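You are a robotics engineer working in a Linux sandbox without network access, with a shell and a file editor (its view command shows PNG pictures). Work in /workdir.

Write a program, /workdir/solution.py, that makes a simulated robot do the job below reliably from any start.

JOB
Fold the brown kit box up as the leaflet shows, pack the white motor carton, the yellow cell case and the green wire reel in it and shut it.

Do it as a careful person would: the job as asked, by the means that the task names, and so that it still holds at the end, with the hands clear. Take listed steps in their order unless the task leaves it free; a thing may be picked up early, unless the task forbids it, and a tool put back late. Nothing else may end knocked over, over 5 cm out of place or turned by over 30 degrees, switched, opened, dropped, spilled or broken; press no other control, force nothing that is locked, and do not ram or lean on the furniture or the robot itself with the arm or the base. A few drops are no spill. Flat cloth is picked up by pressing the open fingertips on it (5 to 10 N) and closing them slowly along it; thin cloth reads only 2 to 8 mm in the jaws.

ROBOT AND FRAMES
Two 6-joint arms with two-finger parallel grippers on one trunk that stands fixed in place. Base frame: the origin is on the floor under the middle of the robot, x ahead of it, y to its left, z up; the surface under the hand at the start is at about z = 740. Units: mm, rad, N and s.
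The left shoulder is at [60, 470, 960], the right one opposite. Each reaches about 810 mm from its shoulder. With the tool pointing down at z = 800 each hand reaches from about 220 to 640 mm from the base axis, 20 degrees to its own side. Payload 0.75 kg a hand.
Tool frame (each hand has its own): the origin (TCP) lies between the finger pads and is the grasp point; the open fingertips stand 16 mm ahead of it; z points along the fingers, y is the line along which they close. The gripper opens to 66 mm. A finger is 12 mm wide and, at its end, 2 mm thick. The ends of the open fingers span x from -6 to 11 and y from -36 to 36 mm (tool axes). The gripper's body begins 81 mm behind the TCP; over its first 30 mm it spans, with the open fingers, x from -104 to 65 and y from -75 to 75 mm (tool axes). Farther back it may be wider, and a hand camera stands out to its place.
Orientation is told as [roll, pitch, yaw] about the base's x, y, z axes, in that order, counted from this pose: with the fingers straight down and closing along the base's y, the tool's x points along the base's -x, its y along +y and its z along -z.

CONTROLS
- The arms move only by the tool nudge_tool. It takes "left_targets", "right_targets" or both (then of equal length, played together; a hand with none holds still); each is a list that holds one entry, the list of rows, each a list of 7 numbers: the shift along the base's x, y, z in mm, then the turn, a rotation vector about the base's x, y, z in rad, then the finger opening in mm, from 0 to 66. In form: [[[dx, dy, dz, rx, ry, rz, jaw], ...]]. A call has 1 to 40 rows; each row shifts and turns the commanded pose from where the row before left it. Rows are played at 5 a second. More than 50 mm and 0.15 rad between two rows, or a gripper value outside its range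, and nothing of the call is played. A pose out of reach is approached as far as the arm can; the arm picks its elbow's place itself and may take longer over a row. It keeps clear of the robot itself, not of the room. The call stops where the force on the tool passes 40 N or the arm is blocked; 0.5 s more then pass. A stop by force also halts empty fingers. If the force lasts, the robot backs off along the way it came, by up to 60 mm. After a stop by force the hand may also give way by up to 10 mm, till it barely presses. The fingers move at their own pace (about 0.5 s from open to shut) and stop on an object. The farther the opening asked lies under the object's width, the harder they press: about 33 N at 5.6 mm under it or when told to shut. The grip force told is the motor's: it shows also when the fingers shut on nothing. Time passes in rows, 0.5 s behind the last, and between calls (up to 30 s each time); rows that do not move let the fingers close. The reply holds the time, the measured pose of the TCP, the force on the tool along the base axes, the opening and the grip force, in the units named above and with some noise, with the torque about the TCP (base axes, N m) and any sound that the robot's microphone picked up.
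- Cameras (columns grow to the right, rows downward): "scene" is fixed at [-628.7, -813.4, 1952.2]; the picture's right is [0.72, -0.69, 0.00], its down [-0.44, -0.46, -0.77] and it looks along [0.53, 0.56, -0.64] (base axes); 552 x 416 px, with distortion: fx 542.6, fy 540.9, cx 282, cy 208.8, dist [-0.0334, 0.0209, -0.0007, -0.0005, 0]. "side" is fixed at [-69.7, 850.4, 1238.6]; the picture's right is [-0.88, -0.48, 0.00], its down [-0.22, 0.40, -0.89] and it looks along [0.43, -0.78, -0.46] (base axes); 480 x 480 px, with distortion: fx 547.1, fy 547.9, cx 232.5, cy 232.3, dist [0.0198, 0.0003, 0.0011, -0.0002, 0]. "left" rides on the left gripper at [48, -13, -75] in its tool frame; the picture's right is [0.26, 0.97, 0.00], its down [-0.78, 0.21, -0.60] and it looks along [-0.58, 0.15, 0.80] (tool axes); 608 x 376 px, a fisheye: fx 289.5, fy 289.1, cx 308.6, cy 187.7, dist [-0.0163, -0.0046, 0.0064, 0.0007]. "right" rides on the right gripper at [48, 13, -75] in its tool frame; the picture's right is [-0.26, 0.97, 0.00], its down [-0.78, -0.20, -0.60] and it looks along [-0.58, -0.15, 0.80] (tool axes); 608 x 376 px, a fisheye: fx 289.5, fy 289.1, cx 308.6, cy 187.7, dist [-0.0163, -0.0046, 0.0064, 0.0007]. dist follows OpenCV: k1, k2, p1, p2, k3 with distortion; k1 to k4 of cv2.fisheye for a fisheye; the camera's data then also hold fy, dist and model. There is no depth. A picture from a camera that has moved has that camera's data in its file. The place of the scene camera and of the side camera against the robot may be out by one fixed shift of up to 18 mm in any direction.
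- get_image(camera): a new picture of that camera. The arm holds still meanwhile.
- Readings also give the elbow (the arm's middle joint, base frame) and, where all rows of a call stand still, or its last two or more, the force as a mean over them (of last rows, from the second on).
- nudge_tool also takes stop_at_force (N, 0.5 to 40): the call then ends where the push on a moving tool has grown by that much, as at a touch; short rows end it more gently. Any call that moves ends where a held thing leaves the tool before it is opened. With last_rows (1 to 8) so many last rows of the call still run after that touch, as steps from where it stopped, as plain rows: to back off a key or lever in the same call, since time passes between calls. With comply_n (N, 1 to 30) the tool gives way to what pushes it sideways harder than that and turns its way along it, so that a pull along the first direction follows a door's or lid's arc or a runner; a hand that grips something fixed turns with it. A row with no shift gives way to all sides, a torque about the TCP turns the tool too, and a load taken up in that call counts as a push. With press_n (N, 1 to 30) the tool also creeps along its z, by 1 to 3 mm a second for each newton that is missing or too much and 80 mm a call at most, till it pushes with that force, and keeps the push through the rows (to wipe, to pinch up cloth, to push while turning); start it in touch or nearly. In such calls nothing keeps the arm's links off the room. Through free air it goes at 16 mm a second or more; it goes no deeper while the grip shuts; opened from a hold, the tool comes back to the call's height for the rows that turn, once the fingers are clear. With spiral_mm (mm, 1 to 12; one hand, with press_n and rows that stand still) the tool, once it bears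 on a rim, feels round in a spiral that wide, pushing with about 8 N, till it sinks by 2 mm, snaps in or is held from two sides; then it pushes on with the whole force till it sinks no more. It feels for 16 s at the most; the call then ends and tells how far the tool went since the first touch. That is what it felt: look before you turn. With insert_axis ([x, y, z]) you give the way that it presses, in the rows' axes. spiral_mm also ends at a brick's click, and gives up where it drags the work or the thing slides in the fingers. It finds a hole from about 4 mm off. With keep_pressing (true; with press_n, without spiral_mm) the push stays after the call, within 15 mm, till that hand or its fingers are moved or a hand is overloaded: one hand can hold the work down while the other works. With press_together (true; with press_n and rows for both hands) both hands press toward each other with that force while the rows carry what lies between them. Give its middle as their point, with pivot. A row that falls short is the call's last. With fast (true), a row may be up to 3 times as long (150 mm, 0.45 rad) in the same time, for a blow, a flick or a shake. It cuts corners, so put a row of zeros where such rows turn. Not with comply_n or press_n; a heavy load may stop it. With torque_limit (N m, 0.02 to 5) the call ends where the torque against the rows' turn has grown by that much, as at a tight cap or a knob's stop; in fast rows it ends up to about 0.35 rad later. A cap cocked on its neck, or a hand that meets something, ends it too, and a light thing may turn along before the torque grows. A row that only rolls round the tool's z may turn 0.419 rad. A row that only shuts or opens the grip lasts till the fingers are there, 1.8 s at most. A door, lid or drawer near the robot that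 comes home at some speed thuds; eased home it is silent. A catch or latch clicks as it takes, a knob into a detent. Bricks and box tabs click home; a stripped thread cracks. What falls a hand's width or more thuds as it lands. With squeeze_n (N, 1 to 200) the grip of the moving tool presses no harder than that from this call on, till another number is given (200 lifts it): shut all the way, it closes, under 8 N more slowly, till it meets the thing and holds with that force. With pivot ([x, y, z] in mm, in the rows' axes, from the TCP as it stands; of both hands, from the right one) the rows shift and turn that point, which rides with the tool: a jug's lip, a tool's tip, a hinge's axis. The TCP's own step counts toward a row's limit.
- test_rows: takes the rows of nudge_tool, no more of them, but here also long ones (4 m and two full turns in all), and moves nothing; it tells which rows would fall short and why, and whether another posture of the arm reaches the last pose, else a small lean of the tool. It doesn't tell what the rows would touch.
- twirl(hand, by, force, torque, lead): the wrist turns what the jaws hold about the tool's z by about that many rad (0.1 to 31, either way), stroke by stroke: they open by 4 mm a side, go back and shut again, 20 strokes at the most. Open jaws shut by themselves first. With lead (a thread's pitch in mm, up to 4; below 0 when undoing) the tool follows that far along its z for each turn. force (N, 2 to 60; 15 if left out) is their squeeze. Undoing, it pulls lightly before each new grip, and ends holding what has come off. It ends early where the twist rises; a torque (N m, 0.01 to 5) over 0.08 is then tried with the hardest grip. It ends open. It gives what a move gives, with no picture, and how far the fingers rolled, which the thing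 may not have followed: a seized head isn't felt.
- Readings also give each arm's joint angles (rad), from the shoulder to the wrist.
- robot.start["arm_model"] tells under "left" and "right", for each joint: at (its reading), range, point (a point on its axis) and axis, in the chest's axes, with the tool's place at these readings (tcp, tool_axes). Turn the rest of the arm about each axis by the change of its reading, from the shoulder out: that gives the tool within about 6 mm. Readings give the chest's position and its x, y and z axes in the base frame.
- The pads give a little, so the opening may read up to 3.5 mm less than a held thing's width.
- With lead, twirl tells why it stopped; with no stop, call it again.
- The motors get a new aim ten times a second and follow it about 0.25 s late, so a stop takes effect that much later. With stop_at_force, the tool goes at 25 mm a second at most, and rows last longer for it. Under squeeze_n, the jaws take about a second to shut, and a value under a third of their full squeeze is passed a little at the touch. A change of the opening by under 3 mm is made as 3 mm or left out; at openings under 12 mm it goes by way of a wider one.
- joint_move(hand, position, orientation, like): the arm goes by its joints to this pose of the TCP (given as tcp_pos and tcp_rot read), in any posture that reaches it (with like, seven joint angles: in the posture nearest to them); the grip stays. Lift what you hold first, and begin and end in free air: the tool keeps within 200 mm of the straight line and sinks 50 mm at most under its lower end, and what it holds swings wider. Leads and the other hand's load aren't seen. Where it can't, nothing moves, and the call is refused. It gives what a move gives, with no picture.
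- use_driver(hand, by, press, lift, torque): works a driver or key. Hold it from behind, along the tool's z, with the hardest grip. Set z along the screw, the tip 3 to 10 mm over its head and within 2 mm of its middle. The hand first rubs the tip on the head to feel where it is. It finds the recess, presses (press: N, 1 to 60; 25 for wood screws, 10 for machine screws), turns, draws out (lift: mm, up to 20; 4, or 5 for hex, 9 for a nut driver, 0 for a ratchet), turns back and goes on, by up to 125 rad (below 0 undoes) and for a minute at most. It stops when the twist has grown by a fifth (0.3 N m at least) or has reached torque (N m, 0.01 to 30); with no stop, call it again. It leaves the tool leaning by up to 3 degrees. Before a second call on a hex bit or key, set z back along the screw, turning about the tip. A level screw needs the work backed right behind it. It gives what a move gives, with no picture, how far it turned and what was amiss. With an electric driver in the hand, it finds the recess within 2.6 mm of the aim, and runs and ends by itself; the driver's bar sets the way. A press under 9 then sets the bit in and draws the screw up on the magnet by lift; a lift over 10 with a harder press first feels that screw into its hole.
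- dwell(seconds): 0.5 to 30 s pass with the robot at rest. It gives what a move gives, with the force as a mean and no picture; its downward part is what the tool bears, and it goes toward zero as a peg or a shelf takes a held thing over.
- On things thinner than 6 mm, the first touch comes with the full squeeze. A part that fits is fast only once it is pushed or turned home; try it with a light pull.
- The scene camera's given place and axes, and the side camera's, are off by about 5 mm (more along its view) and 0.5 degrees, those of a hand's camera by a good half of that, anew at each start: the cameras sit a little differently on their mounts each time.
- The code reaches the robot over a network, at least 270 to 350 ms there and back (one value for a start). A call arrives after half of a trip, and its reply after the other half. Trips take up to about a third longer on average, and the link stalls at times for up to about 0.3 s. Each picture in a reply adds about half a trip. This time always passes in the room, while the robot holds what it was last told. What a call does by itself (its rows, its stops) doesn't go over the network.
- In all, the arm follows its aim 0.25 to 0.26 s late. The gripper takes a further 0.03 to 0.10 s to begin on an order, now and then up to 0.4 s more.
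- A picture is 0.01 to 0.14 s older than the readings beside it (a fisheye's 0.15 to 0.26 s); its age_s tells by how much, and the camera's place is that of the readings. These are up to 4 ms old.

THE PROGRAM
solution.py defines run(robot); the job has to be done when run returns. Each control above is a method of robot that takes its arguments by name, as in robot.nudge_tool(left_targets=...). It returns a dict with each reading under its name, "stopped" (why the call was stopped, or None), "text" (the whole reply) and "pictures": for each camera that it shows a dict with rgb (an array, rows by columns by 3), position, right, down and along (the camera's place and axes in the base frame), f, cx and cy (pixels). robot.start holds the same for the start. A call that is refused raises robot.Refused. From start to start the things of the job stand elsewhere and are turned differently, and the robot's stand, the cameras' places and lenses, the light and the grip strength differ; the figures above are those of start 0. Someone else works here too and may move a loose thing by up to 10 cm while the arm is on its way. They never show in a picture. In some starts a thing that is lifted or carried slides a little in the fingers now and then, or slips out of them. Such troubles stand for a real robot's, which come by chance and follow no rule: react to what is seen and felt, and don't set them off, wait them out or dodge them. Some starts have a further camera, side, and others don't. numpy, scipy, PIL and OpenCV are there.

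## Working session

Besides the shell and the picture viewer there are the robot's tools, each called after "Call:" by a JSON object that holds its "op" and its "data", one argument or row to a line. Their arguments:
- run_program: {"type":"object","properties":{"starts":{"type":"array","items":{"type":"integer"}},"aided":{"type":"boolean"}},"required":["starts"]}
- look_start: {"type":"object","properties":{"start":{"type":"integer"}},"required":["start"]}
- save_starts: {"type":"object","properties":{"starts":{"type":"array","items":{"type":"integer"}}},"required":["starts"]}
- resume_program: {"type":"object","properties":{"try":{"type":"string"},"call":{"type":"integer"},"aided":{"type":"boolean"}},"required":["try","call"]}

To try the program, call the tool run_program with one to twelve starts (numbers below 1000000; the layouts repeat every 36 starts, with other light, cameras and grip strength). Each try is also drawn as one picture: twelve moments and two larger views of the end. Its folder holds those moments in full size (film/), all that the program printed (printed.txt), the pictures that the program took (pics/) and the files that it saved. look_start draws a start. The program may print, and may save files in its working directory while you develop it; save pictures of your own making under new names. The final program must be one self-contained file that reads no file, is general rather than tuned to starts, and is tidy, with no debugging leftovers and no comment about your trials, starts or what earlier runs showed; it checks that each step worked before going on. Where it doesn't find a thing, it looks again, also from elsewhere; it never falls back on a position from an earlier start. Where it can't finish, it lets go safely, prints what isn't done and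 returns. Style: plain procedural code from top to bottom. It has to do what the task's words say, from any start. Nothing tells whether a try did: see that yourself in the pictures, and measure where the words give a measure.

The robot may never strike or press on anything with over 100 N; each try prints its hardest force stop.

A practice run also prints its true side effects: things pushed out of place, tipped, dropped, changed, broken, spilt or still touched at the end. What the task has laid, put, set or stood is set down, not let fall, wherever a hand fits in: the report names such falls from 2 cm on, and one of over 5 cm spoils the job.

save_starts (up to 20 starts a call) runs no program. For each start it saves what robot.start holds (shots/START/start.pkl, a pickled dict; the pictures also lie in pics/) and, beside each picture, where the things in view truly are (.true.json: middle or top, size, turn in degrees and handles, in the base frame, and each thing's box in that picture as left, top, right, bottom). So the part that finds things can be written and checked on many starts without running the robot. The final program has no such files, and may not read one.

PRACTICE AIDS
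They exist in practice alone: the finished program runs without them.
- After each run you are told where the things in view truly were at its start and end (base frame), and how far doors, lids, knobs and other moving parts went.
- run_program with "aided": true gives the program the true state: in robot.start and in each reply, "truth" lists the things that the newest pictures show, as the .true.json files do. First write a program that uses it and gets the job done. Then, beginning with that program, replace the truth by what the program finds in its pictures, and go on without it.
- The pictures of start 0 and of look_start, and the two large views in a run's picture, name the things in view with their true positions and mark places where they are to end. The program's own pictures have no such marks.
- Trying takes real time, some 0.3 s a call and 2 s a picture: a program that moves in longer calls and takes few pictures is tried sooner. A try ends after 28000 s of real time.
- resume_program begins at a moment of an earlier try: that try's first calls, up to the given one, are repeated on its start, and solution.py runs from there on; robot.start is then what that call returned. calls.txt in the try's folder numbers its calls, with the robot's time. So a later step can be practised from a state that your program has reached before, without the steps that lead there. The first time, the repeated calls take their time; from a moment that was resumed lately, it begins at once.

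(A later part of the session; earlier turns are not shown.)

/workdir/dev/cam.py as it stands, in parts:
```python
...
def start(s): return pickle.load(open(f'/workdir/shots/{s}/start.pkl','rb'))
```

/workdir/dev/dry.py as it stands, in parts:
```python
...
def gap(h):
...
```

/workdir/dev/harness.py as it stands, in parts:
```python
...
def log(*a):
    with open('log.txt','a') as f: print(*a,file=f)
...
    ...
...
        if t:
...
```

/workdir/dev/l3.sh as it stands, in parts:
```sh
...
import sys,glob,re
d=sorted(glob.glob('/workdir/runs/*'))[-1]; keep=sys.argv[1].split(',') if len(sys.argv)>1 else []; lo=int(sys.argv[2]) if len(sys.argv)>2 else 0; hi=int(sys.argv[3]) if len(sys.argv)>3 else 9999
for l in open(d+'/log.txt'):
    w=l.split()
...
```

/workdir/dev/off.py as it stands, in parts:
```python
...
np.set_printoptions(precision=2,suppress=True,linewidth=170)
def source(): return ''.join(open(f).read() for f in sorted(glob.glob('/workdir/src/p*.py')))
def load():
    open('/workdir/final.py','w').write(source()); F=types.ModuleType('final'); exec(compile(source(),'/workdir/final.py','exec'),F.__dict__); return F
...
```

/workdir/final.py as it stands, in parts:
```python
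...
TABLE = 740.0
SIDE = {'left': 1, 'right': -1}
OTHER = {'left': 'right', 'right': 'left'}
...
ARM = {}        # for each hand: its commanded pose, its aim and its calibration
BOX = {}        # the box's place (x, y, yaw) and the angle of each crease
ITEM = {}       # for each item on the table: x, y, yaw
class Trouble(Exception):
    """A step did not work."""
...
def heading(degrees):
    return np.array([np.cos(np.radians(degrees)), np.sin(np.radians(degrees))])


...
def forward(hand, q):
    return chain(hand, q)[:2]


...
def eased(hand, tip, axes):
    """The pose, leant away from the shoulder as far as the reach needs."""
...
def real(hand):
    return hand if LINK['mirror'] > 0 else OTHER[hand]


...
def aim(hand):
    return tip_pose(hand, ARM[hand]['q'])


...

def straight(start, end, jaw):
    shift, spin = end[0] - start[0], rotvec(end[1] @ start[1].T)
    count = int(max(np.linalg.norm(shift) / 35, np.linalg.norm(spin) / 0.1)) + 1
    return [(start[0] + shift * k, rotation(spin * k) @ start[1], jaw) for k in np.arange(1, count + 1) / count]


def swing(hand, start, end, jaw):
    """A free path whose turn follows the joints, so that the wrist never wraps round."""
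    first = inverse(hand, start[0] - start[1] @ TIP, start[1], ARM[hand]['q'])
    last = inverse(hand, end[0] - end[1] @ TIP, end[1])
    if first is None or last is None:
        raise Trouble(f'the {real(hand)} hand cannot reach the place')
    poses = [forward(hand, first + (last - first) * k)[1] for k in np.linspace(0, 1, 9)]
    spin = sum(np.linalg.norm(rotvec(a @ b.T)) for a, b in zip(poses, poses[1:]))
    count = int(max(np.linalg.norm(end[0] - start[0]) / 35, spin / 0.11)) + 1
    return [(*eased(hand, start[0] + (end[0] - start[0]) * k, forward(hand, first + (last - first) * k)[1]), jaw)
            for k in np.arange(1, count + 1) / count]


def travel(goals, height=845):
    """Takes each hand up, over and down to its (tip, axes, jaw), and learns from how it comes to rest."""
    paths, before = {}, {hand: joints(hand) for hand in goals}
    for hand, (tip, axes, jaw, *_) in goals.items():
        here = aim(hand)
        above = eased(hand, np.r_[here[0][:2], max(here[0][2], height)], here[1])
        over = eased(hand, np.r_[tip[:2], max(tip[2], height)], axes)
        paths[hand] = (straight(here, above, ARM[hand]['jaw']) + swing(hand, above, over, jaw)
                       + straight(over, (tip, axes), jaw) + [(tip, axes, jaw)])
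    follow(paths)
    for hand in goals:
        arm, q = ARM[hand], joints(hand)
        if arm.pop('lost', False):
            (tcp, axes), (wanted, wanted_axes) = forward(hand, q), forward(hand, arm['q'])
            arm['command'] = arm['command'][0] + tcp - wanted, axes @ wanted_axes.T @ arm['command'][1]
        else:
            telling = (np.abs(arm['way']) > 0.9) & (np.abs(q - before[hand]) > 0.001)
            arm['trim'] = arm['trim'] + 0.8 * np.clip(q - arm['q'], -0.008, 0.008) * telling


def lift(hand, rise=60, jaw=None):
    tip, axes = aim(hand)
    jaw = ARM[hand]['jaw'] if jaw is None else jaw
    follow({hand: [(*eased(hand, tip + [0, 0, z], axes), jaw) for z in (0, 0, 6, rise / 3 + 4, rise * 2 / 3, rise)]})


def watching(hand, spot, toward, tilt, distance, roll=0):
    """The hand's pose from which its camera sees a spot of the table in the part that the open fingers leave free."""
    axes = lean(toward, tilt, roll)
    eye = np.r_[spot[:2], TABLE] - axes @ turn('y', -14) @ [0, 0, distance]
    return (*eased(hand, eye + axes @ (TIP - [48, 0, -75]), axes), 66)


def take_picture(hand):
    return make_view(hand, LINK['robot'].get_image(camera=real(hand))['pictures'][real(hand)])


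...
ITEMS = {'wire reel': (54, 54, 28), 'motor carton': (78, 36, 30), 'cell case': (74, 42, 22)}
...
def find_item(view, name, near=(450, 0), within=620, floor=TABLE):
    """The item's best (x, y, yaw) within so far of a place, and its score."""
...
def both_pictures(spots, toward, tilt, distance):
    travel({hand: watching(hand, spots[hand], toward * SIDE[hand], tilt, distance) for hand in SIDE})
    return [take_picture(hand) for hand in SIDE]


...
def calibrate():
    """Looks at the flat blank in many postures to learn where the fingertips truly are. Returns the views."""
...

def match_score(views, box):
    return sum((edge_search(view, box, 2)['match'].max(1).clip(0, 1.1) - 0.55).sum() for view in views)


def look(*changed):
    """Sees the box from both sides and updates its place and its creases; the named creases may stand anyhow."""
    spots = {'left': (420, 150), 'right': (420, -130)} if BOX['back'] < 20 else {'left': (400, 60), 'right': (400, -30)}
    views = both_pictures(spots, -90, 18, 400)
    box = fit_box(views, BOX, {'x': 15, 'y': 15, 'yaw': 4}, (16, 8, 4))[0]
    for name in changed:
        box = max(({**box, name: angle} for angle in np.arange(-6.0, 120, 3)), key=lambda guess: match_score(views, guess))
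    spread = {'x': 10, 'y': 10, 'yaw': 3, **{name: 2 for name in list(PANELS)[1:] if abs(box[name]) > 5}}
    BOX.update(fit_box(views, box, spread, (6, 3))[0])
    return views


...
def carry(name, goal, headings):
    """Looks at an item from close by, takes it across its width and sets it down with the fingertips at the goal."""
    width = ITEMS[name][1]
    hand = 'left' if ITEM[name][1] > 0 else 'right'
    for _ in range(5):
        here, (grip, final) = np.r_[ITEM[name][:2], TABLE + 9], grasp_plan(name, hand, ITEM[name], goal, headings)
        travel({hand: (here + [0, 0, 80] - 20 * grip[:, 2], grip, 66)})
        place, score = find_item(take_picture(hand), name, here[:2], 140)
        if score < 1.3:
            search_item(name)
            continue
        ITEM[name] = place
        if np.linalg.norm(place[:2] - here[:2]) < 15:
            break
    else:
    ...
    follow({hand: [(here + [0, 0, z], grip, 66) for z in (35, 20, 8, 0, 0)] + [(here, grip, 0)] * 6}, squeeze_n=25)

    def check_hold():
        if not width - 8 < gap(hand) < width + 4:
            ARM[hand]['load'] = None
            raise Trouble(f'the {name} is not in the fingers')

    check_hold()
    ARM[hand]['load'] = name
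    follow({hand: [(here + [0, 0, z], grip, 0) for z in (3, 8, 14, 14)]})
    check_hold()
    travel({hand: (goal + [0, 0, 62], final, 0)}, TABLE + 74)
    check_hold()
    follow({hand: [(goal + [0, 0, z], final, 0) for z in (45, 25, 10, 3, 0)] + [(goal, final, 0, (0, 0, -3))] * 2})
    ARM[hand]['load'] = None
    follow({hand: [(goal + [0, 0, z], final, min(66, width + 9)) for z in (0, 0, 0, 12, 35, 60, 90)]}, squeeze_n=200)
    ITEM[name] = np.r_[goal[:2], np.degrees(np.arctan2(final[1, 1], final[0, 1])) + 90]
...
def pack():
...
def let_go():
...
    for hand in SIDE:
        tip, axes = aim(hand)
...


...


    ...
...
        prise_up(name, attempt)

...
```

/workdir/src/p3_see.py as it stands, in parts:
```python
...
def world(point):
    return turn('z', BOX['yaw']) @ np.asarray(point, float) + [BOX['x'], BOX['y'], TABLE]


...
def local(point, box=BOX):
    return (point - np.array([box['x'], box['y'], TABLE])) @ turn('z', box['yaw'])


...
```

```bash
    """Whether an item here would meet the blank on its way to the work place, or a hand that folds it there."""
    def near(box, margin, front_margin):
        x, y, _ = local(np.r_[place[:2], TABLE], box)
        return np.hypot(max(abs(x) - 136, 0), max(y - 354, -196 - front_margin - y, 0)) < 43 + margin

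    return near(WORK, 30, 25) or any(near(box, 8, 0) for box in poses_between(BOX, WORK, 8))


def free_spot(name, views):
    """The nearest place out of the way where the pictures show bare table."""
    def bare(spot):
        disc = table_points(spot[0] + np.arange(-56, 57, 8), spot[1] + np.arange(-56, 57, 8))
        disc = disc[np.linalg.norm(disc[..., :2] - spot, axis=-1) < 60]
        own = np.linalg.norm(disc[:, :2] - ITEM[name][:2], axis=1) < 70
        return (own | (np.max([sample(view['brown'], project(view, disc)) for view in views], 0) > 0.5)).all()

    side = np.sign(ITEM[name][1])
    spots = [np.array([x, side * y], float) for x in range(300, 601, 15) for y in range(340, 561, 15)]
    for spot in sorted(spots, key=lambda spot: np.linalg.norm(spot - ITEM[name][:2])):
        apart = min(np.linalg.norm(spot - ITEM[other][:2]) for other in ITEMS if other != name)
        if apart > 105 and not any(in_the_way(spot + [0, dy]) for dy in (-12, 12)) and bare(spot):
            return spot
    raise Trouble(f'there is no free place for the {name}')


def clear_the_way(views):
    for name in ITEMS:
        if not spot_item(views, name):
            search_item(name)
    for name in ITEMS:
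        work(f'moving the {name} aside', lambda: not in_the_way(ITEM[name]),
             lambda attempt: carry(name, np.r_[free_spot(name, views), TABLE + 9], (-30, 0, 30)))


def packed(name):
    """Whether the item lies flat on the box's bottom, clear of the walls."""
    travel({'left': watching('left', world([0, 0, 0]), -60, -4, 300)})
    view = take_picture('left')
    place, score = find_item(view, name, world([0, 0, 0])[:2], 110, TABLE + 3)
    if score < 1.3:
        return False
    ITEM[name] = place
    length, width, _ = ITEMS[name]
    c, s = np.abs(heading(place[2] - BOX['yaw']))
    half = np.array([width, width] if name == 'wire reel' else [length * c + width * s, length * s + width * c]) / 2
    return (np.abs(local(np.r_[place[:2], TABLE])[:2]) + half < 76).all()


def pack():
    boxes = sorted(list(ITEMS)[1:], key=lambda name: -ITEM[name][1])
    for name, slot in zip(['wire reel'] + boxes, ((0, 42), (32, -24), (-31, -24))):
        for attempt in range(4):
            try:
                carry(name, world([*slot, 12]), (BOX['yaw'] - 90,))
            except Trouble as why:
                print(f'packing the {name}: {why}')
                let_go()
            look()
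            if packed(name):
                break
        else:
            raise Trouble(f'the {name} is not packed')


# ---------------------------------------------------------------- shutting

def lower_lid():
    """Each hand forks a wing: one fingertip behind the lid carries it over while the other pad folds the wing in."""
    forks = np.array([[0.88, -0.12, 0.46, -20, 0, 38], [0.75, 0.05, 0.65, -28, 0, 32.5],
                      [0.5, 0.25, 0.83, -37, 0, 22.3], [0.5, 0.25, 0.83, -34, 23.4, 13.5]])

    def fork(hand, back, lid, along, x, stage=3, squeeze=0, clear=0, behind=0):
        """The rear fingertip behind the lid; stage tells how far the fork has turned round the lid's edge."""
        s = SIDE[hand]
        wrist, across = np.array([np.interp(stage, range(4), c) for c in forks.T]).reshape(2, 3) * [s, 1, 1]
        z = -unit(wrist)
        y = -s * unit(across - z * (across @ z))
        return pose(on_lid(back, lid, along, 4 + clear) + [s * x, behind, 0] - across / 2,
                    np.column_stack([np.cross(y, z), y, z]), 43, (-s * squeeze, 0, 0))

    def both(keys):
        follow({hand: [fork(hand, *key) for key in keys] for hand in SIDE}, squeeze_n=200)

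    def along(back, lid):
        return 100 - 27 * heading(back + lid - 120)[1]

    back, lid = BOX['back'] - 4, BOX['lid'] - 4
    for hand in SIDE:
        travel({hand: fork(hand, back, lid, 135, 120, 0, 0, 0, 12)}, 900)
    both(between([(back, lid, 135, 120, 0, 0, 0, 12), (back, lid, 135, 70, 0, 0, 0, 12), (46, 18, 130, 70, 0.4, 0, 0, 12),
                  (58, 23, 125, 70, 1, 0, 0, 10), (72, 28, 112, 70, 2, 0, 0, 3), (76, 30, 105, 72, 3, 0, 0, 0),
                  (77, 31, 105, 61, 3, 2, 0, 0), (78, 32, 105, 50, 3, 4, 0, 0)], 4))
    both([(b, l, along(b, l), 50, 3, 4) for b, l in between([(78, 32), (83, 40), (87, 50), (90, 62), (91, 72)], 4)])
    BOX.update({'back': 90, 'lid': 71, 'wing+': 88, 'wing-': 88})
    both([(91, 72, along(91, 72), x, 3, 0, clear)
          for x, clear in ((52, 0), (57, 0), (63, 0), (68, 1), (70, 4), (75, 12), (85, 30), (95, 55))])


def tuck_flap():
    """With one fingertip on the lid, the other pad steers the flap in behind the front wall; then it presses shut."""
    def at(lid, outside=0, clear=0, force=0):
        _, y, z = on_lid(90, lid, 173)
        z += 4.8 + clear - (64.5 - outside) / np.tan(np.radians(lid))
        return pose([42, y + 31.5 - outside, z], lean(180, 42), 66, (0, 0, -force))

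    lid = min(BOX['lid'], 73)
    travel({'left': at(lid, 22, 35)}, 900)
    follow({'left': [at(lid, *key) for key in between([(22, 35), (20, 3), (5, 3), (-3, 2)], 3)]
            + [at(angle, -3, 0, 2) for angle in (73, 73, 74, 75, 76, 77, 78, 79, 80, 80)]
            + [at(angle, outside, 0, 3) for angle, outside in ((82, 0), (84, 3), (86, 4), (88, 4), (90, 4))]
            + [at(90, 4, 0, force) for force in (5, 7, 7, 7)]})
    BOX['lid'] = 89
    lift('left', 70)

E
cat > p8_run.py <<'E'

# ---------------------------------------------------------------- the job

def let_go():
    """Sets down what a hand carries, opens the fingers a little and lifts both hands clear."""
    for hand in SIDE:
        tip, axes = aim(hand)
        if tip[2] < TABLE + 220:
            lift(hand, 70, min(66, gap(hand) + 12))


def work(what, done, step, changed=(), tries=3):
    """Does a step, with a fresh look after each go, until the pictures show that it has worked."""
    for attempt in range(tries):
        if done():
            return
        try:
            step(attempt)
        except Trouble as why:
            print(f'{what}: {why}')
            let_go()
        look(*changed)
    if not done():
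        raise Trouble(f'{what} did not work')


def place_blank():
    work('sliding the box into place', lambda: lies_at(WORK, 12, 4), drag_blank)


def start_flap(name):
    def step(attempt):
        place_blank()
        prise_up(name, attempt)

    work(f'starting the {name} panel', lambda: BOX[name] > (8 if name == 'inner' else 17), step, [name], 6)


def fold_flap(name, angle, least):
    start_flap(name)
    place_blank()
    work(f'folding the {name} panel', lambda: BOX[name] > least,
         lambda attempt: push_over(name, overbend(angle + 3 * attempt)), [name])


def fold_tray():
    for name in ('side+', 'side-'):
        start_flap(name)
    for name in ('side+', 'side-'):
        fold_flap(name, 89, 84)
    for name in ('front ear+', 'front ear-', 'back ear+', 'back ear-'):
        work(f'folding the {name} panel', lambda: BOX[name] > 78, lambda attempt: fold_ear(name, 155 + 4 * attempt), [name])
    start_flap('inner')
    work('rolling the front wall', lambda: BOX['front'] > 80 and BOX['top'] + BOX['inner'] > 165, roll_front, ['front'])


def crease_lid():
    for name in ('wing+', 'wing-'):
        start_flap(name)
    for name in ('wing+', 'wing-'):
        fold_flap(name, 53, 44)
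    fold_flap('flap', 91, 84)
    place_blank()
    work('raising the lid', lambda: BOX['back'] > 28, raise_lid, ['back', 'lid'])
    work('turning the tray', lambda: lies_at(TRAY, 12, 5), turn_tray)


def shut():
    work('lowering the lid', lambda: BOX['back'] > 80 and BOX['lid'] > 60, lambda attempt: lower_lid(), ['lid'])
    work('tucking the flap in', lambda: BOX['lid'] > 86, lambda attempt: tuck_flap(), ['lid'])


def run(robot):
    LINK.update(robot=robot, reply=robot.start, heard='')
    take_over(1)
    try:
        clear_the_way(calibrate())
        place_blank()
        fold_tray()
        crease_lid()
        pack()
        shut()
        print('The box is folded, packed and shut.')
    except Trouble as why:
        print(f'Not done: {why}.')
E
cd /workdir; cat > dev/harness.py <<'E'
"""dev wrapper round the final program: logging, truth, resume. MODE: 'truth' replaces what look() finds."""
import sys,pickle,glob,copy,time,traceback; sys.path.insert(0,'/workdir/dev')
import numpy as np, cv2, off, boxm
F=off.load(); H=dict(n=0,rec=[],true=None,items={},pics=0); T0=time.time()
NAMES={'wire reel':'green wire reel','motor carton':'white motor carton','cell case':'yellow cell case'}
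OLD={n:n.replace('front ear','fear').replace('back ear','bear') for n in list(F.PANELS)[1:]}
def log(*a):
    with open('log.txt','a') as f: print(*a,file=f)
def f1(v,n=1): return '['+' '.join(f'{a:.{n}f}' for a in v)+']'
def state(): return copy.deepcopy(dict(ARM={h:{k:v for k,v in a.items() if k!='brightest'} for h,a in F.ARM.items()},BOX=F.BOX,ITEM=F.ITEM,mirror=F.LINK['mirror'],true=H['true'],items=H['items']))
def true_box():
    b=H['true']; m=F.LINK['mirror']
    if not b: return None
    sw=lambda n:n if m>0 or n[-1] not in'+-' else n[:-1]+('-' if n[-1]=='+' else '+')
    return dict(x=b['x'],y=b['y']*m,yaw=np.degrees(b['yaw']) if m>0 else 180-np.degrees(b['yaw']),**{n:np.degrees(b.get(OLD[sw(n)],0)) for n in OLD})
def true_item(n):
    t=H['items'].get(n); m=F.LINK['mirror']; return t and np.array([t['centre'][0],t['centre'][1]*m,t['yaw']*m,t['centre'][2],t['tilt']])
def take_truth(r):
    if 'truth' in r:
        T={t['name']:t for t in r['truth']}; H['true']=boxm.box_from_truth(T,H['true']); H['T']=T
        H['items'].update({n:T[m] for n,m in NAMES.items() if m in T})
def where():
    f=[x for x in traceback.extract_stack() if x.filename.endswith('final.py') and x.name not in('follow','travel','lift','work','take_picture','both_pictures','<lambda>','<listcomp>','both')]
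    return (f[-1].name+':'+str(f[-1].lineno)) if f else '-'
class Proxy:
    def __init__(s,robot): s.r=robot; s.start=robot.start; s.Refused=robot.Refused
    def nudge_tool(s,**kw):
        try: r=s.r.nudge_tool(**kw)
        except s.Refused as e: H['n']+=1; log(H['n'],where(),'REFUSED',str(e)[:200]); raise
        H['n']+=1; F.LINK['reply']=r; out=[]; tb=true_box() if 0 else F.BOX; B=F.turn('z',tb.get('yaw',0))
        for h in F.SIDE:
            if F.real(h)+'_targets' in kw:
                p,R=F.tip_pose(h,F.joints(h)); a,Ra=F.aim(h); f=np.array(r[F.real(h)+'_force'])*[1,F.LINK['mirror'],1]
                out.append(f"{h[0]} {f1(F.local(p) if F.BOX else p)} d{f1((p-a)@B)} r{f1(np.degrees(F.rotvec(R@Ra.T))@B)} F{f1(f@B,0)} g{F.gap(h)}")
        extra=[l for l in r['text'].split('\n') if l and not l.startswith(('t:','left_','right_','chest','left joints','right joints','stop'))]
        free=any(x.name=='travel' for x in traceback.extract_stack()[-4:])
        log(H['n'],('go ' if free else '')+where(),' | '.join(out),(r['stopped'] or '')[:90],extra or '')
        H['rec'].append(dict(kind='move',n=H['n'],free=free,at=where(),r={k:v for k,v in r.items() if k not in('pictures','truth')},hands=[h for h in F.SIDE if F.real(h)+'_targets' in kw],st=state())); return r
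    def dwell(s,**kw): H['n']+=1; return s.r.dwell(**kw)
    def get_image(s,camera):
        r=s.r.get_image(camera=camera); H['n']+=1; take_truth(r); p=dict(r['pictures'][camera]); p['rgb']=cv2.imencode('.png',p['rgb'])[1]
        H['rec'].append(dict(kind='pic',n=H['n'],cam=camera,at=where(),pic=p,st=state(),box=true_box(),items={n:true_item(n) for n in NAMES})); return r
def angles(b,t=None): return ' '.join(f"{OLD[n]}={b[n]:.0f}"+(f"/{t[n]:.0f}" if t else '') for n in OLD if abs(b[n])>3 or t and abs(t[n])>3)
def checkpoint():
    H['rec'].append(dict(kind='mark',n=H['n'],st=state(),bright={h:F.ARM[h]['brightest'] for h in F.SIDE} if not any(x['kind']=='mark' for x in H['rec']) else None,r={k:v for k,v in F.LINK['reply'].items() if k not in('pictures','truth')}))
def install(mode):
    look0,cal0,solve0,find0=F.look,F.calibrate,F.solve_calibration,F.find_item
    def look(*c):
        before=dict(F.BOX); v=look0(*c); t=true_box(); b=F.BOX
        H['rec'].append(dict(kind='look',n=H['n'],before=before,after=dict(b),changed=c,true=t))
        if t:
            log(H['n'],'LOOK',c,f1([t['x'],t['y'],t['yaw']%360]),'err',f1([b['x']-t['x'],b['y']-t['y'],F.wrapped(b['yaw']-t['yaw'])]),angles(b,t))
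            if 'truth' in mode: b.update(t)
        else: log(H['n'],'LOOK',c,f1([b['x'],b['y'],b['yaw']%360]),angles(b))
        checkpoint(); return v
    def solve(views):
        r=solve0(views); t=true_box(); b=F.BOX
        log(H['n'],'CAL',len(views),' '.join(f'{h[0]}{m:.1f}' for h,m in r),'err',t and f1([b['x']-t['x'],b['y']-t['y'],F.wrapped(b['yaw']-t['yaw'])]))
        for h in F.SIDE: c=F.ARM[h]['calibration']; log('   ',h,f1(c[:6]*1000),f1(c[6:9]),f1(c[9:]*1000))
        return r
    def find(view,name,*a):
        p,s=find0(view,name,*a); t=true_item(name)
        if a: log(H['n'],'ITEM',name,f1(p),f'{s:.2f}','true',t is not None and f1(t))
        return p,s
    F.look,F.solve_calibration,F.find_item=look,solve,find
def go(robot,mode='',run=None,then=None):
    """run: folder number to resume from (at the robot's current call); then: what to do instead of F.run"""
    install(mode); P=Proxy(robot); take_truth(robot.start)
    try:
        if robot.start['t']>0 and run:
            rec=pickle.load(open(glob.glob(f'/workdir/runs/{run[0]}_*/rec.pkl')[0],'rb')); marks=[x for x in rec if x['kind']=='mark']; x=[x for x in marks if x['n']==run[1]][-1]; st=x['st']
            F.LINK.update(robot=P,reply=x['r'],heard='',mirror=st['mirror']); F.ARM.update(st['ARM']); F.BOX.update(st['BOX']); F.ITEM.update(st['ITEM']); H.update(n=run[1],true=st['true'],items=st['items'])
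            for h in F.SIDE: F.ARM[h]['brightest']=marks[0]['bright'][h]
            checkpoint(); then()
        elif then: F.LINK.update(robot=P,reply=robot.start,heard=''); F.take_over(1); then()
        else: F.run(P)
    except F.Trouble as e: log('TROUBLE',e); print('trouble',e)
    except Exception: log(traceback.format_exc()); raise
    finally: log('wall',round(time.time()-T0),'t',F.LINK['reply']['t']); pickle.dump(H['rec'],open('rec.pkl','wb'))
E
cat > dev/dry.py <<'E'
"""kinematic dry run of the folding and packing steps with a perfect look: python dev/dry.py [dx dy dyaw]"""
import sys,os; sys.path.insert(0,'/workdir/dev')
import numpy as np, off, cam, mock, coll
F=off.load(); os.makedirs('/tmp/mock',exist_ok=True); os.chdir('/tmp/mock')
d=[float(a) for a in sys.argv[1:4]] or [0,0,0]; s=int(sys.argv[4]) if len(sys.argv)>4 else 14
st=cam.start(s); T=cam.truth(s); m=mock.Mock(st,[]); import traceback,builtins
def pr(*a): f=[x for x in traceback.extract_stack() if x.filename.endswith('final.py') and x.name not in('follow','travel','lift')]; builtins.print(f[-1].name,f[-1].lineno,*a[2:])
mock.print=pr
F.LINK.update(robot=m,reply=st,heard=''); F.take_over(1)
def gap(h):
    n=[x.name for x in traceback.extract_stack()]
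    if 'held' in n: return sys._getframe(1).f_locals['least']+9
    if 'check_hold' in n: return sys._getframe(1).f_locals['width']
    return 3 if 'fold_ear' in n else 9
F.gap=gap; F.take_picture=lambda h:None; F.fit_box=lambda v,b,*a:(b,0,100,100); look0=F.look
def look(*c):
    if F.BOX['front']>40: F.BOX.update(front=90,top=90,inner=90)
    if F.lies_at(F.WORK,1,1) or F.lies_at(F.TRAY,1,1):
        for k,v in zip(('x','y','yaw'),d): F.BOX[k]+=v
    return look0()
F.look=look; F.find_item=lambda v,n,*a:(F.ITEM[n],2)
b=T['brown kit box']; F.BOX.update(dict.fromkeys(list(F.PANELS)[1:],0.),x=b['centre'][0],y=b['centre'][1],yaw=b['yaw'])
for n,k in {'wire reel':'green wire reel','motor carton':'white motor carton','cell case':'yellow cell case'}.items(): F.ITEM[n]=np.r_[T[k]['centre'][:2],T[k]['yaw']]
F.look(); F.place_blank(); F.fold_tray(); F.crease_lid(); F.pack(); F.shut(); print('ok',m.n,'calls',round(m.t))
E
python dev/dry.py
```

```text
prise_up 822 {'left rail low'} [ 0.7  1.   1.3  0.5  1.6 -1.1]
prise_up 822 {'left rail low'} [ 0.8  0.8  1.8 -1.7  0.4  0.8]
prise_up 825 {'left fast'} [ 0.6  0.7  1.2  0.1  1.1 -1. ]
pin 776 {'right eye low'} [ 0.9  1.   1.3  0.8  0.5 -1.3]
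fold_ear 887 {'right fast', 'right limit[1]', 'right reach'} [ 0.8  1.3  0.3  0.   1.6 -0.8]
fold_ear 888 {'right limit[1]'} [ 0.8  1.1  0.5  0.   1.4 -0.8]
fold_ear 891 {'right limit[1]'} [0.9 1.1 0.8 0.  0.9 2. ]
pin 776 {'right rail low'} [ 0.9  1.   1.2  0.6  0.6 -2.7]
roll_front 927 {'hands 18 eye f-'} [ 1.2  1.1  0.6 -0.4  0.9 -0.9]
roll_front 928 {'right limit[1]'} [ 1.2  1.2  0.6 -0.3  0.8 -0.9]
both_pictures 627 {'hands 17 eye f-'} [ 0.3  0.1  1.7  0.3  1.3 -1.3] [ 0.4  0.1  1.6  0.3  1.3 -1.3]
prise_up 822 {'right rail low'} [ 0.6  1.   1.4  0.5  1.5 -1.1]
prise_up 822 {'right rail low'} [ 0.8  0.7  1.9 -1.7  0.5  0.8]
prise_up 825 {'right fast'} [ 0.6  0.7  1.3  0.1  1.1 -1. ]
pin 776 {'left eye low'} [ 1.   1.2  0.9  0.6  0.7 -1. ]
pin 776 {'left eye low'} [ 0.9  1.1  1.1  0.7  0.7 -1.3]
carry 1055 {'hands 1 f- rail'} [ 0.9  0.9  0.8 -0.3  1.2 -2.1]
carry 1057 {'hands 2 f- wrist'} [ 0.9  1.1  0.8 -0.3  1.1 -2.1]
carry 1059 {'hands 1 f- wrist'} [ 0.9  0.9  0.8 -0.3  1.3 -2.1]
both_pictures 627 {'hands 1 f- body'} [ 0.5  0.1  1.6  0.3  1.3 -1.1] [ 0.6  0.1  1.5  0.3  1.3 -1. ]
ok 201 calls 486
```

```bash
cd /workdir; cat > dev/ed.py <<'E'
import glob
def sub(old,new,count=1):
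    hits=[f for f in sorted(glob.glob('/workdir/src/p*.py')) if old in open(f).read()]
    assert len(hits)==1,(len(hits),old[:70]); s=open(hits[0]).read(); assert count==0 or s.count(old)==count,(s.count(old),old[:70]); open(hits[0],'w').write(s.replace(old,new))
def func(name,new):
    import re
    for f in sorted(glob.glob('/workdir/src/p*.py')):
        s=open(f).read(); m=re.search(r'^def '+name+r'\(.*?(?=^\S|\Z)',s[:],re.S|re.M)
        if m:
            a=s.index('def '+name+'(') if s.startswith('def '+name+'(') else s.index('\ndef '+name+'(')+1; r=re.search(r'\n(?=\S)',s[a:]); b=a+r.end() if r else len(s)
            tail='\n\n\n' if r else '\n\n'
            open(f,'w').write(s[:a]+(new.strip('\n')+tail if new.strip() else '')+s[b:]); return
    raise KeyError(name)
E
python - <<'E'
import sys; sys.path.insert(0,'/workdir/dev')
from ed import *
sub('''        paths[hand] = (straight(here, above, ARM[hand]['jaw']) + swing(hand, above, over, jaw)
                       + straight(over, (tip, axes), jaw) + [(tip, axes, jaw)])''','''        path = straight(here, above, ARM[hand]['jaw']) + swing(hand, above, over, jaw) + straight(over, (tip, axes), jaw)
        paths[hand] = [(*eased(hand, *step[:2]), step[2]) for step in path[:-1]] + path[-1:] * 2''')
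sub('''    return [(*eased(hand, start[0] + (end[0] - start[0]) * k, forward(hand, first + (last - first) * k)[1]), jaw)''','''    return [(start[0] + (end[0] - start[0]) * k, forward(hand, first + (last - first) * k)[1], jaw)''')
sub('''    spots = {'left': (420, 150), 'right': (420, -130)} if BOX['back'] < 20 else {'left': (400, 60), 'right': (400, -30)}
    views = both_pictures(spots, -90, 18, 400)
''','''    travel({hand: post(hand) for hand in SIDE})
    views = [take_picture(hand) for hand in SIDE]
''')
sub('''def match_score(''','''def post(hand):
    """Where a hand waits, out of the other's way and with the box in view."""
    return watching(hand, (410, 10 + 140 * SIDE[hand]), -90 * SIDE[hand], 18, 400)


def match_score(''')
sub('''        travel({hand: (here + [0, 0, 80] - 20 * grip[:, 2], grip, 66)})''','''        travel({hand: (*eased(hand, here + [0, 0, 70] - 30 * grip[:, 2], grip), 66), OTHER[hand]: post(OTHER[hand])})''')
sub("ARM[hand]['load'] = name","ARM[hand]['load'] = here, grip")
func('packed','''def unpacked():
    """The items that do not lie flat on the box's bottom, clear of its walls."""
    travel({'left': watching('left', world([0, 0, 0]), 0, -6, 330)})
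    view, loose = take_picture('left'), []
    for name, (length, width, _) in ITEMS.items():
        place, score = find_item(view, name, world([0, 0, 0])[:2], 110, TABLE + 3)
        if score > 1.3:
            ITEM[name] = place
        c, s = np.abs(heading(place[2] - BOX['yaw']))
        size = np.array([width, width] if name == 'wire reel' else [length * c + width * s, length * s + width * c])
        if score <= 1.3 or (np.abs(local(np.r_[place[:2], TABLE])[:2]) + size / 2 > 76).any():
            loose.append(name)
    return loose
''')
func('pack','''def pack():
    boxes = sorted(list(ITEMS)[1:], key=lambda name: -ITEM[name][1])
    slots = dict(zip(['wire reel'] + boxes, ((0, 42, 12), (32, -24, 12), (-31, -24, 12))))
    loose = list(ITEMS)
    for _ in range(8):
        try:
            carry(loose[0], world(slots[loose[0]]), (BOX['yaw'] - 90,))
        except Trouble as why:
            print(f'packing the {loose[0]}: {why}')
            let_go()
        look()
        loose = unpacked()
        if not loose:
            return travel({'left': post('left')})
    raise Trouble('not in the box: ' + ', '.join(loose))
''')
func('let_go','''def let_go():
    """Puts back what a hand carries, opens the fingers a little and lifts both hands clear."""
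    for hand in SIDE:
        load, ARM[hand]['load'] = ARM[hand]['load'], None
        try:
            if load:
                travel({hand: (*load, 0)}, TABLE + 74)
            if aim(hand)[0][2] < TABLE + 220:
                lift(hand, 70, min(66, gap(hand) + 12))
        except Trouble as why:
            print(f'letting go with the {real(hand)} hand: {why}')
''')
sub('''        print(f'Not done: {why}.')''','''        let_go()
        print(f'Not done: {why}.')''')
E
sed -i 's/^F.look=look; .*/F.look=look; F.find_item=lambda v,n,*a:(F.ITEM[n],2)/' dev/dry.py; python dev/dry.py
cat > solution.py <<'E'
import sys; sys.path.insert(0,'/workdir/dev')
import harness; from harness import F
def run(robot):
    def then():
        F.clear_the_way(F.calibrate()); F.place_blank()
    harness.go(robot,'',then=then)
E
cat > dev/l.sh <<'E'
# log of a run without free moves: sh dev/l.sh RUN|- [regex] [lo hi]
python - "$@" <<'P'
import sys,glob,re
d=sorted(glob.glob('/workdir/runs/*'))[-1] if sys.argv[1]=='-' else glob.glob(f'/workdir/runs/{int(sys.argv[1]):03}_*')[0]
pat=sys.argv[2] if len(sys.argv)>2 else '.'; lo=int(sys.argv[3]) if len(sys.argv)>3 else 0; hi=int(sys.argv[4]) if len(sys.argv)>4 else 99999; print('==',d[14:])
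for l in open(d+'/log.txt'):
    w=l.split()
    if not w or not re.search(pat,l) or (w[0].isdigit() and (not lo<=int(w[0])<=hi or (w[1]=='go' and 'go' not in pat and 'stopped' not in l and 'REFUSED' not in l))): continue
    print(re.sub(r'\.0\b','',l.rstrip()).replace('the force on the tool passed its limit','force')[:230])
P
E
```

```text
prise_up 827 {'left rail low'} [ 0.7  1.   1.3  0.5  1.6 -1.1]
prise_up 827 {'left rail low'} [ 0.8  0.8  1.8 -1.7  0.4  0.8]
prise_up 830 {'left fast'} [ 0.6  0.7  1.2  0.1  1.1 -1. ]
pin 781 {'left eye low'} [ 0.5  0.9  1.5  0.9  0.7 -1.8]
pin 781 {'right eye low'} [ 0.9  1.   1.3  0.8  0.5 -1.3]
fold_ear 892 {'right limit[1]', 'right reach', 'right fast'} [ 0.8  1.2  0.3  0.   1.6 -0.8]
fold_ear 893 {'right limit[1]'} [ 0.8  1.1  0.5  0.   1.4 -0.8]
fold_ear 896 {'right limit[1]'} [0.9 1.1 0.7 0.  0.9 2. ]
prise_up 827 {'left rail low'} [ 0.8  0.9  1.3 -0.5  1.5  1. ]
pin 781 {'right rail low'} [ 0.9  1.   1.2  0.6  0.6 -2.7]
roll_front 932 {'hands 17 eye f-'} [ 1.2  1.1  0.6 -0.4  0.9 -0.9]
roll_front 933 {'right limit[1]'} [ 1.2  1.2  0.6 -0.3  0.8 -0.9]
look 718 {'hands 16 eye f-'} [ 0.3  0.   1.7  0.3  1.3 -1.3] [ 0.4  0.   1.7  0.3  1.3 -1.3]
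prise_up 827 {'right rail low'} [ 0.6  1.   1.4  0.5  1.5 -1.1]
prise_up 827 {'right rail low'} [ 0.8  0.7  1.9 -1.7  0.5  0.8]
prise_up 830 {'right fast'} [ 0.6  0.7  1.3  0.1  1.1 -1. ]
pin 781 {'left eye low'} [ 1.   1.2  0.9  0.6  0.7 -1. ]
pin 781 {'left eye low'} [ 0.9  1.1  1.1  0.7  0.7 -1.3]
ok 202 calls 495
```

```bash
cd /workdir; python - <<'E'
import sys; sys.path.insert(0,'/workdir/dev')
from ed import *
sub('''        paths[hand] = [(*eased(hand, *step[:2]), step[2]) for step in path[:-1]] + path[-1:] * 2''','''        path = [here] + [(*eased(hand, *step[:2]), step[2]) for step in path[:-1]] + path[-1:] * 2
        paths[hand] = [step for a, b in zip(path, path[1:]) for step in straight(a, b, b[2], 0.135)]''')
sub('def straight(start, end, jaw):','def straight(start, end, jaw, twist=0.1):')
sub('count = int(max(np.linalg.norm(shift) / 35, np.linalg.norm(spin) / 0.1)) + 1','count = int(max(np.linalg.norm(shift) / 35, np.linalg.norm(spin) / twist)) + 1')
E
python dev/dry.py | grep -v low
```

```text
prise_up 831 {'left fast'} [ 0.6  0.7  1.2  0.1  1.1 -1. ]
fold_ear 893 {'right limit[1]', 'right fast', 'right reach'} [ 0.8  1.2  0.3  0.   1.6 -0.8]
fold_ear 894 {'right limit[1]'} [ 0.8  1.1  0.5  0.   1.4 -0.8]
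fold_ear 897 {'right limit[1]'} [0.9 1.1 0.7 0.  0.9 2. ]
roll_front 933 {'hands 17 eye f-'} [ 1.2  1.1  0.6 -0.4  0.9 -0.9]
roll_front 934 {'right limit[1]'} [ 1.2  1.2  0.6 -0.3  0.8 -0.9]
look 719 {'hands 16 eye f-'} [ 0.3  0.   1.7  0.3  1.3 -1.3] [ 0.4  0.   1.7  0.3  1.3 -1.3]
prise_up 831 {'right fast'} [ 0.6  0.7  1.3  0.1  1.1 -1. ]
ok 202 calls 495
```

Call:
{"op": "run_program", "data": {
  "starts": [14,8,5],
  "aided": true
}}

```text
start 14: the program ran to its end; ended at 246 s after 99 calls; force stops 1, the hardest at 40 N; side effects: white motor carton was let fall 4 cm into its place; picture: runs/056_start14/film.png
truly, at the start (base frame, mm): brown kit box middle [398.0, -18.0, 741.0], turned 173.0 degrees; white motor carton middle [512.0, 276.0, 755.0], turned -154.0 degrees; brown kit box inside top [398.0, -20.0, 743.0], turned 173.0 degrees; yellow cell case middle [334.0, -409.0, 751.0], turned -22.0 degrees; green wire reel middle [361.0, 366.0, 754.0], turned 20.0 degrees; brown kit box back wall middle [385.0, -133.0, 741.0], turned to -0.0 degrees (shut 90.0, open 0.0); brown kit box right back ear middle [274.0, -120.0, 741.0], turned to 0.0 degrees (shut 90.0, open 0.0); brown kit box right front ear middle [301.0, 111.0, 741.0], turned to -0.0 degrees (shut 90.0, open 0.0); brown kit box inner wall middle [418.0, 153.0, 741.0], turned to 0.0 degrees (shut 90.0, open 0.0); brown kit box wall top middle [415.0, 125.0, 741.0], turned to -0.0 degrees (shut 90.0, open 0.0); brown kit box front wall middle [411.0, 98.0, 741.0], turned to -0.0 degrees (shut 90.0, open 0.0); brown kit box lid middle [372.0, -244.0, 741.0], turned to 0.0 degrees (shut 90.0, open 0.0); brown kit box right lid wing middle [271.0, -235.0,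 741.0], turned to 0.0 degrees (shut 90.0, open 0.0); brown kit box right side middle [288.0, -5.0, 741.0], turned to 0.0 degrees (shut 90.0, open 0.0); brown kit box left back ear middle [495.0, -146.0, 741.0], turned to 0.0 degrees (shut 90.0, open 0.0); brown kit box left lid wing middle [472.0, -259.0, 741.0], turned to 0.0 degrees (shut 90.0, open 0.0)
truly, at the end (base frame, mm): brown kit box middle [418.0, -17.0, 742.0], turned 178.0 degrees; white motor carton middle [515.0, 403.0, 755.0], turned 179.0 degrees; brown kit box inside top [418.0, -18.0, 743.0], turned 178.0 degrees; yellow cell case middle [334.0, -409.0, 751.0], turned -22.0 degrees; green wire reel middle [367.0, 402.0, 754.0], turned 36.0 degrees; brown kit box lid middle [409.0, -244.0, 741.0], turned to 0.0 degrees (shut 90.0, open 0.0); brown kit box lid flap middle [404.0, -350.0, 742.0], turned to 0.1 degrees (shut 90.0, open 0.0); brown kit box left lid wing middle [510.0, -251.0, 742.0], turned to 0.2 degrees (shut 90.0, open 0.0); brown kit box right lid wing middle [308.0, -243.0, 742.0], turned to 0.3 degrees (shut 90.0, open 0.0); brown kit box inner wall middle [425.0, 155.0, 742.0], turned to 0.0 degrees (shut 90.0, open 0.0); brown kit box back wall middle [413.0, -133.0, 742.0], turned to 0.0 degrees (shut 90.0, open 0.0); brown kit box wall top middle [424.0, 127.0, 742.0], turned to 0.4 degrees (shut 90.0, open 0.0); brown kit box left back ear middle [524.0, -137.0, 742.0], turned to 0.1 degrees (shut 90.0, open 0.0); brown kit box right back ear middle [303.0, -128.0, 742.0], turned to 0.1 degrees (shut 90.0, open 0.0); brown kit box front wall middle [423.0, 99.0, 742.0], turned to -0.1 degrees (shut 90.0, open 0.0); brown kit box right front ear middle [312.0, 105.0,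 742.0], turned to 0.0 degrees (shut 90.0, open 0.0)
truly, parts that move: brown kit box back wall turns from 90 (shut) to 0 (open) degrees: -0 at the start, -0 to -0 on the way, 0 at the end; brown kit box right back ear turns from 90 (shut) to 0 (open) degrees: 0 at the start, 0 to 0.1 on the way, 0.1 at the end; brown kit box right front ear turns from 90 (shut) to 0 (open) degrees: -0 at the start, -0 to -0 on the way, 0 at the end; brown kit box inner wall turns from 90 (shut) to 0 (open) degrees: 0 at the start, 0 to 0 on the way, 0 at the end; brown kit box wall top turns from 90 (shut) to 0 (open) degrees: -0 at the start, -0 to 0.4 on the way, 0.4 at the end; brown kit box front wall turns from 90 (shut) to 0 (open) degrees: -0 at the start, -0.1 to -0 on the way, -0.1 at the end; brown kit box lid turns from 90 (shut) to 0 (open) degrees: 0 at the start, 0 to 0 on the way, 0 at the end; brown kit box right lid wing turns from 90 (shut) to 0 (open) degrees: 0 at the start, 0 to 0.3 on the way, 0.3 at the end
moving the motor carton aside: the motor carton is not in the fingers
sliding the box into place: stopped in row 3 (right hand): the force on the tool passed its limit at 40 N (the readings are from after the stop); the commanded pose is now the measured one

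start 8: the program ran to its end; ended at 212 s after 77 calls; force stops 0; side effects: none; picture: runs/056_start8/film.png
truly, at the start (base frame, mm): brown kit box middle [441.0, 72.0, 741.0], turned 174.0 degrees; white motor carton middle [570.0, 294.0, 755.0], turned 59.0 degrees; brown kit box inside top [441.0, 70.0, 743.0], turned 174.0 degrees; yellow cell case middle [561.0, -455.0, 751.0], turned -21.0 degrees; green wire reel middle [534.0, 426.0, 754.0], turned -53.0 degrees; brown kit box right lid wing middle [317.0, -147.0, 741.0], turned to 0.0 degrees (shut 90.0, open 0.0); brown kit box right back ear middle [319.0, -32.0, 741.0], turned to 0.0 degrees (shut 90.0, open 0.0); brown kit box lid middle [418.0, -154.0, 741.0], turned to 0.0 degrees (shut 90.0, open 0.0); brown kit box back wall middle [429.0, -44.0, 741.0], turned to -0.0 degrees (shut 90.0, open 0.0); brown kit box right front ear middle [343.0, 200.0, 741.0], turned to -0.0 degrees (shut 90.0, open 0.0); brown kit box front wall middle [453.0, 188.0, 741.0], turned to -0.0 degrees (shut 90.0, open 0.0); brown kit box wall top middle [456.0, 215.0, 741.0], turned to -0.0 degrees (shut 90.0, open 0.0); brown kit box lid flap middle [407.0, -260.0, 741.0], turned to 0.0 degrees (shut 90.0, open 0.0); brown kit box inner wall middle [459.0, 243.0, 741.0], turned to 0.0 degrees (shut 90.0, open 0.0); brown kit box right side middle [330.0, 83.0, 741.0], turned to 0.0 degrees (shut 90.0, open 0.0); brown kit box left lid wing middle [518.0, -168.0, 741.0], turned to 0.0 degrees (shut 90.0, open 0.0)
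truly, at the end (base frame, mm): brown kit box middle [425.0, 82.0, 742.0], turned 177.0 degrees; white motor carton middle [407.0, 400.0, 755.0], turned 0.0 degrees; brown kit box inside top [425.0, 80.0, 743.0], turned 177.0 degrees; yellow cell case middle [561.0, -455.0, 751.0], turned -21.0 degrees; green wire reel middle [534.0, 426.0, 754.0], turned -53.0 degrees; brown kit box lid flap middle [406.0, -251.0, 742.0], turned to 0.1 degrees (shut 90.0, open 0.0); brown kit box inner wall middle [435.0, 253.0, 742.0], turned to -0.0 degrees (shut 90.0, open 0.0); brown kit box wall top middle [433.0, 226.0, 742.0], turned to -0.0 degrees (shut 90.0, open 0.0); brown kit box front wall middle [432.0, 198.0, 742.0], turned to 0.0 degrees (shut 90.0, open 0.0); brown kit box right front ear middle [321.0, 205.0, 742.0], turned to 0.0 degrees (shut 90.0, open 0.0); brown kit box lid middle [412.0, -145.0, 741.0], turned to 0.0 degrees (shut 90.0, open 0.0); brown kit box left lid wing middle [513.0, -154.0, 742.0], turned to 0.1 degrees (shut 90.0, open 0.0); brown kit box right lid wing middle [311.0, -143.0, 742.0], turned to 0.1 degrees (shut 90.0, open 0.0); brown kit box left front ear middle [542.0, 193.0, 742.0], turned to 0.0 degrees (shut 90.0, open 0.0); brown kit box right side middle [314.0, 88.0, 742.0], turned to 0.0 degrees (shut 90.0, open 0.0); brown kit box back wall middle [418.0, -34.0, 742.0], turned to -0.0 degrees (shut 90.0, open 0.0)
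truly, parts that move: brown kit box right lid wing turns from 90 (shut) to 0 (open) degrees: 0 at the start, 0 to 0.1 on the way, 0.1 at the end; brown kit box right back ear turns from 90 (shut) to 0 (open) degrees: 0 at the start, 0 to 0 on the way, 0 at the end; brown kit box lid turns from 90 (shut) to 0 (open) degrees: 0 at the start, 0 to 0 on the way, 0 at the end; brown kit box back wall turns from 90 (shut) to 0 (open) degrees: -0 at the start, -0 to -0 on the way, -0 at the end; brown kit box right front ear turns from 90 (shut) to 0 (open) degrees: -0 at the start, -0 to -0 on the way, 0 at the end; brown kit box front wall turns from 90 (shut) to 0 (open) degrees: -0 at the start, -0 to -0 on the way, 0 at the end; brown kit box wall top turns from 90 (shut) to 0 (open) degrees: -0 at the start, -0 to -0 on the way, -0 at the end; brown kit box lid flap turns from 90 (shut) to 0 (open) degrees: 0 at the start, 0 to 0.1 on the way, 0.1 at the end
trouble sliding the box into place did not work

start 5: the program ran to its end; ended at 181 s after 79 calls; force stops 0; side effects: none; picture: runs/056_start5/film.png
truly, at the start (base frame, mm): brown kit box middle [467.0, 64.0, 741.0], turned 0.0 degrees; white motor carton middle [645.0, 442.0, 755.0], turned 177.0 degrees; brown kit box inside top [467.0, 66.0, 743.0], turned 0.0 degrees; yellow cell case middle [516.0, -276.0, 751.0], turned -17.0 degrees; green wire reel middle [476.0, 453.0, 754.0], turned 57.0 degrees; brown kit box left front ear middle [356.0, -54.0, 741.0], turned to -0.0 degrees (shut 90.0, open 0.0); brown kit box left side middle [356.0, 64.0, 741.0], turned to 0.0 degrees (shut 90.0, open 0.0); brown kit box front wall middle [467.0, -52.0, 741.0], turned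 to -0.0 degrees (shut 90.0, open 0.0); brown kit box wall top middle [467.0, -80.0, 741.0], turned to -0.0 degrees (shut 90.0, open 0.0); brown kit box inner wall middle [467.0, -108.0, 741.0], turned to 0.0 degrees (shut 90.0, open 0.0); brown kit box lid flap middle [467.0, 398.0, 741.0], turned to 0.0 degrees (shut 90.0, open 0.0); brown kit box lid middle [467.0, 291.0, 741.0], turned to 0.0 degrees (shut 90.0, open 0.0); brown kit box left lid wing middle [365.0, 294.0, 741.0], turned to 0.0 degrees (shut 90.0, open 0.0); brown kit box right lid wing middle [568.0, 295.0, 741.0], turned to 0.0 degrees (shut 90.0, open 0.0); brown kit box left back ear middle [356.0, 180.0, 741.0], turned to 0.0 degrees (shut 90.0, open 0.0); brown kit box right front ear middle [578.0, -54.0, 741.0], turned to -0.0 degrees (shut 90.0, open 0.0)
truly, at the end (base frame, mm): brown kit box middle [467.0, 64.0, 741.0], turned 0.0 degrees; white motor carton middle [645.0, 442.0, 755.0], turned 177.0 degrees; brown kit box inside top [467.0, 66.0, 743.0], turned 0.0 degrees; yellow cell case middle [598.0, -373.0, 751.0], turned 0.0 degrees; green wire reel middle [476.0, 453.0, 754.0], turned 57.0 degrees; brown kit box left lid wing middle [365.0, 294.0, 741.0], turned to 0.0 degrees (shut 90.0, open 0.0); brown kit box lid middle [467.0, 291.0, 741.0], turned to 0.0 degrees (shut 90.0, open 0.0); brown kit box back wall middle [467.0, 180.0, 741.0], turned to -0.0 degrees (shut 90.0, open 0.0); brown kit box left back ear middle [356.0, 180.0, 741.0], turned to 0.0 degrees (shut 90.0, open 0.0); brown kit box lid flap middle [467.0, 398.0, 741.0], turned to 0.0 degrees (shut 90.0, open 0.0); brown kit box right lid wing middle [568.0, 295.0, 741.0], turned to 0.0 degrees (shut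 90.0, open 0.0); brown kit box right back ear middle [578.0, 180.0, 741.0], turned to 0.0 degrees (shut 90.0, open 0.0); brown kit box inner wall middle [467.0, -108.0, 741.0], turned to 0.0 degrees (shut 90.0, open 0.0); brown kit box left side middle [356.0, 64.0, 741.0], turned to 0.0 degrees (shut 90.0, open 0.0); brown kit box wall top middle [467.0, -80.0, 741.0], turned to -0.0 degrees (shut 90.0, open 0.0); brown kit box left front ear middle [356.0, -54.0, 741.0], turned to -0.0 degrees (shut 90.0, open 0.0)
truly, parts that move: brown kit box left front ear turns from 90 (shut) to 0 (open) degrees: -0 at the start, -0 to -0 on the way, -0 at the end; brown kit box left side turns from 90 (shut) to 0 (open) degrees: 0 at the start, 0 to 0 on the way, 0 at the end; brown kit box front wall turns from 90 (shut) to 0 (open) degrees: -0 at the start, -0 to -0 on the way, -0 at the end; brown kit box wall top turns from 90 (shut) to 0 (open) degrees: -0 at the start, -0 to -0 on the way, -0 at the end; brown kit box inner wall turns from 90 (shut) to 0 (open) degrees: 0 at the start, 0 to 0 on the way, 0 at the end; brown kit box lid flap turns from 90 (shut) to 0 (open) degrees: 0 at the start, 0 to 0 on the way, 0 at the end; brown kit box lid turns from 90 (shut) to 0 (open) degrees: 0 at the start, 0 to 0 on the way, 0 at the end; brown kit box left lid wing turns from 90 (shut) to 0 (open) degrees: 0 at the start, 0 to 0 on the way, 0 at the end
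sliding the box into place: the right hand cannot reach the place
sliding the box into place: the right hand cannot reach the place
sliding the box into place: the right hand cannot reach the place
trouble sliding the box into place did not work
```

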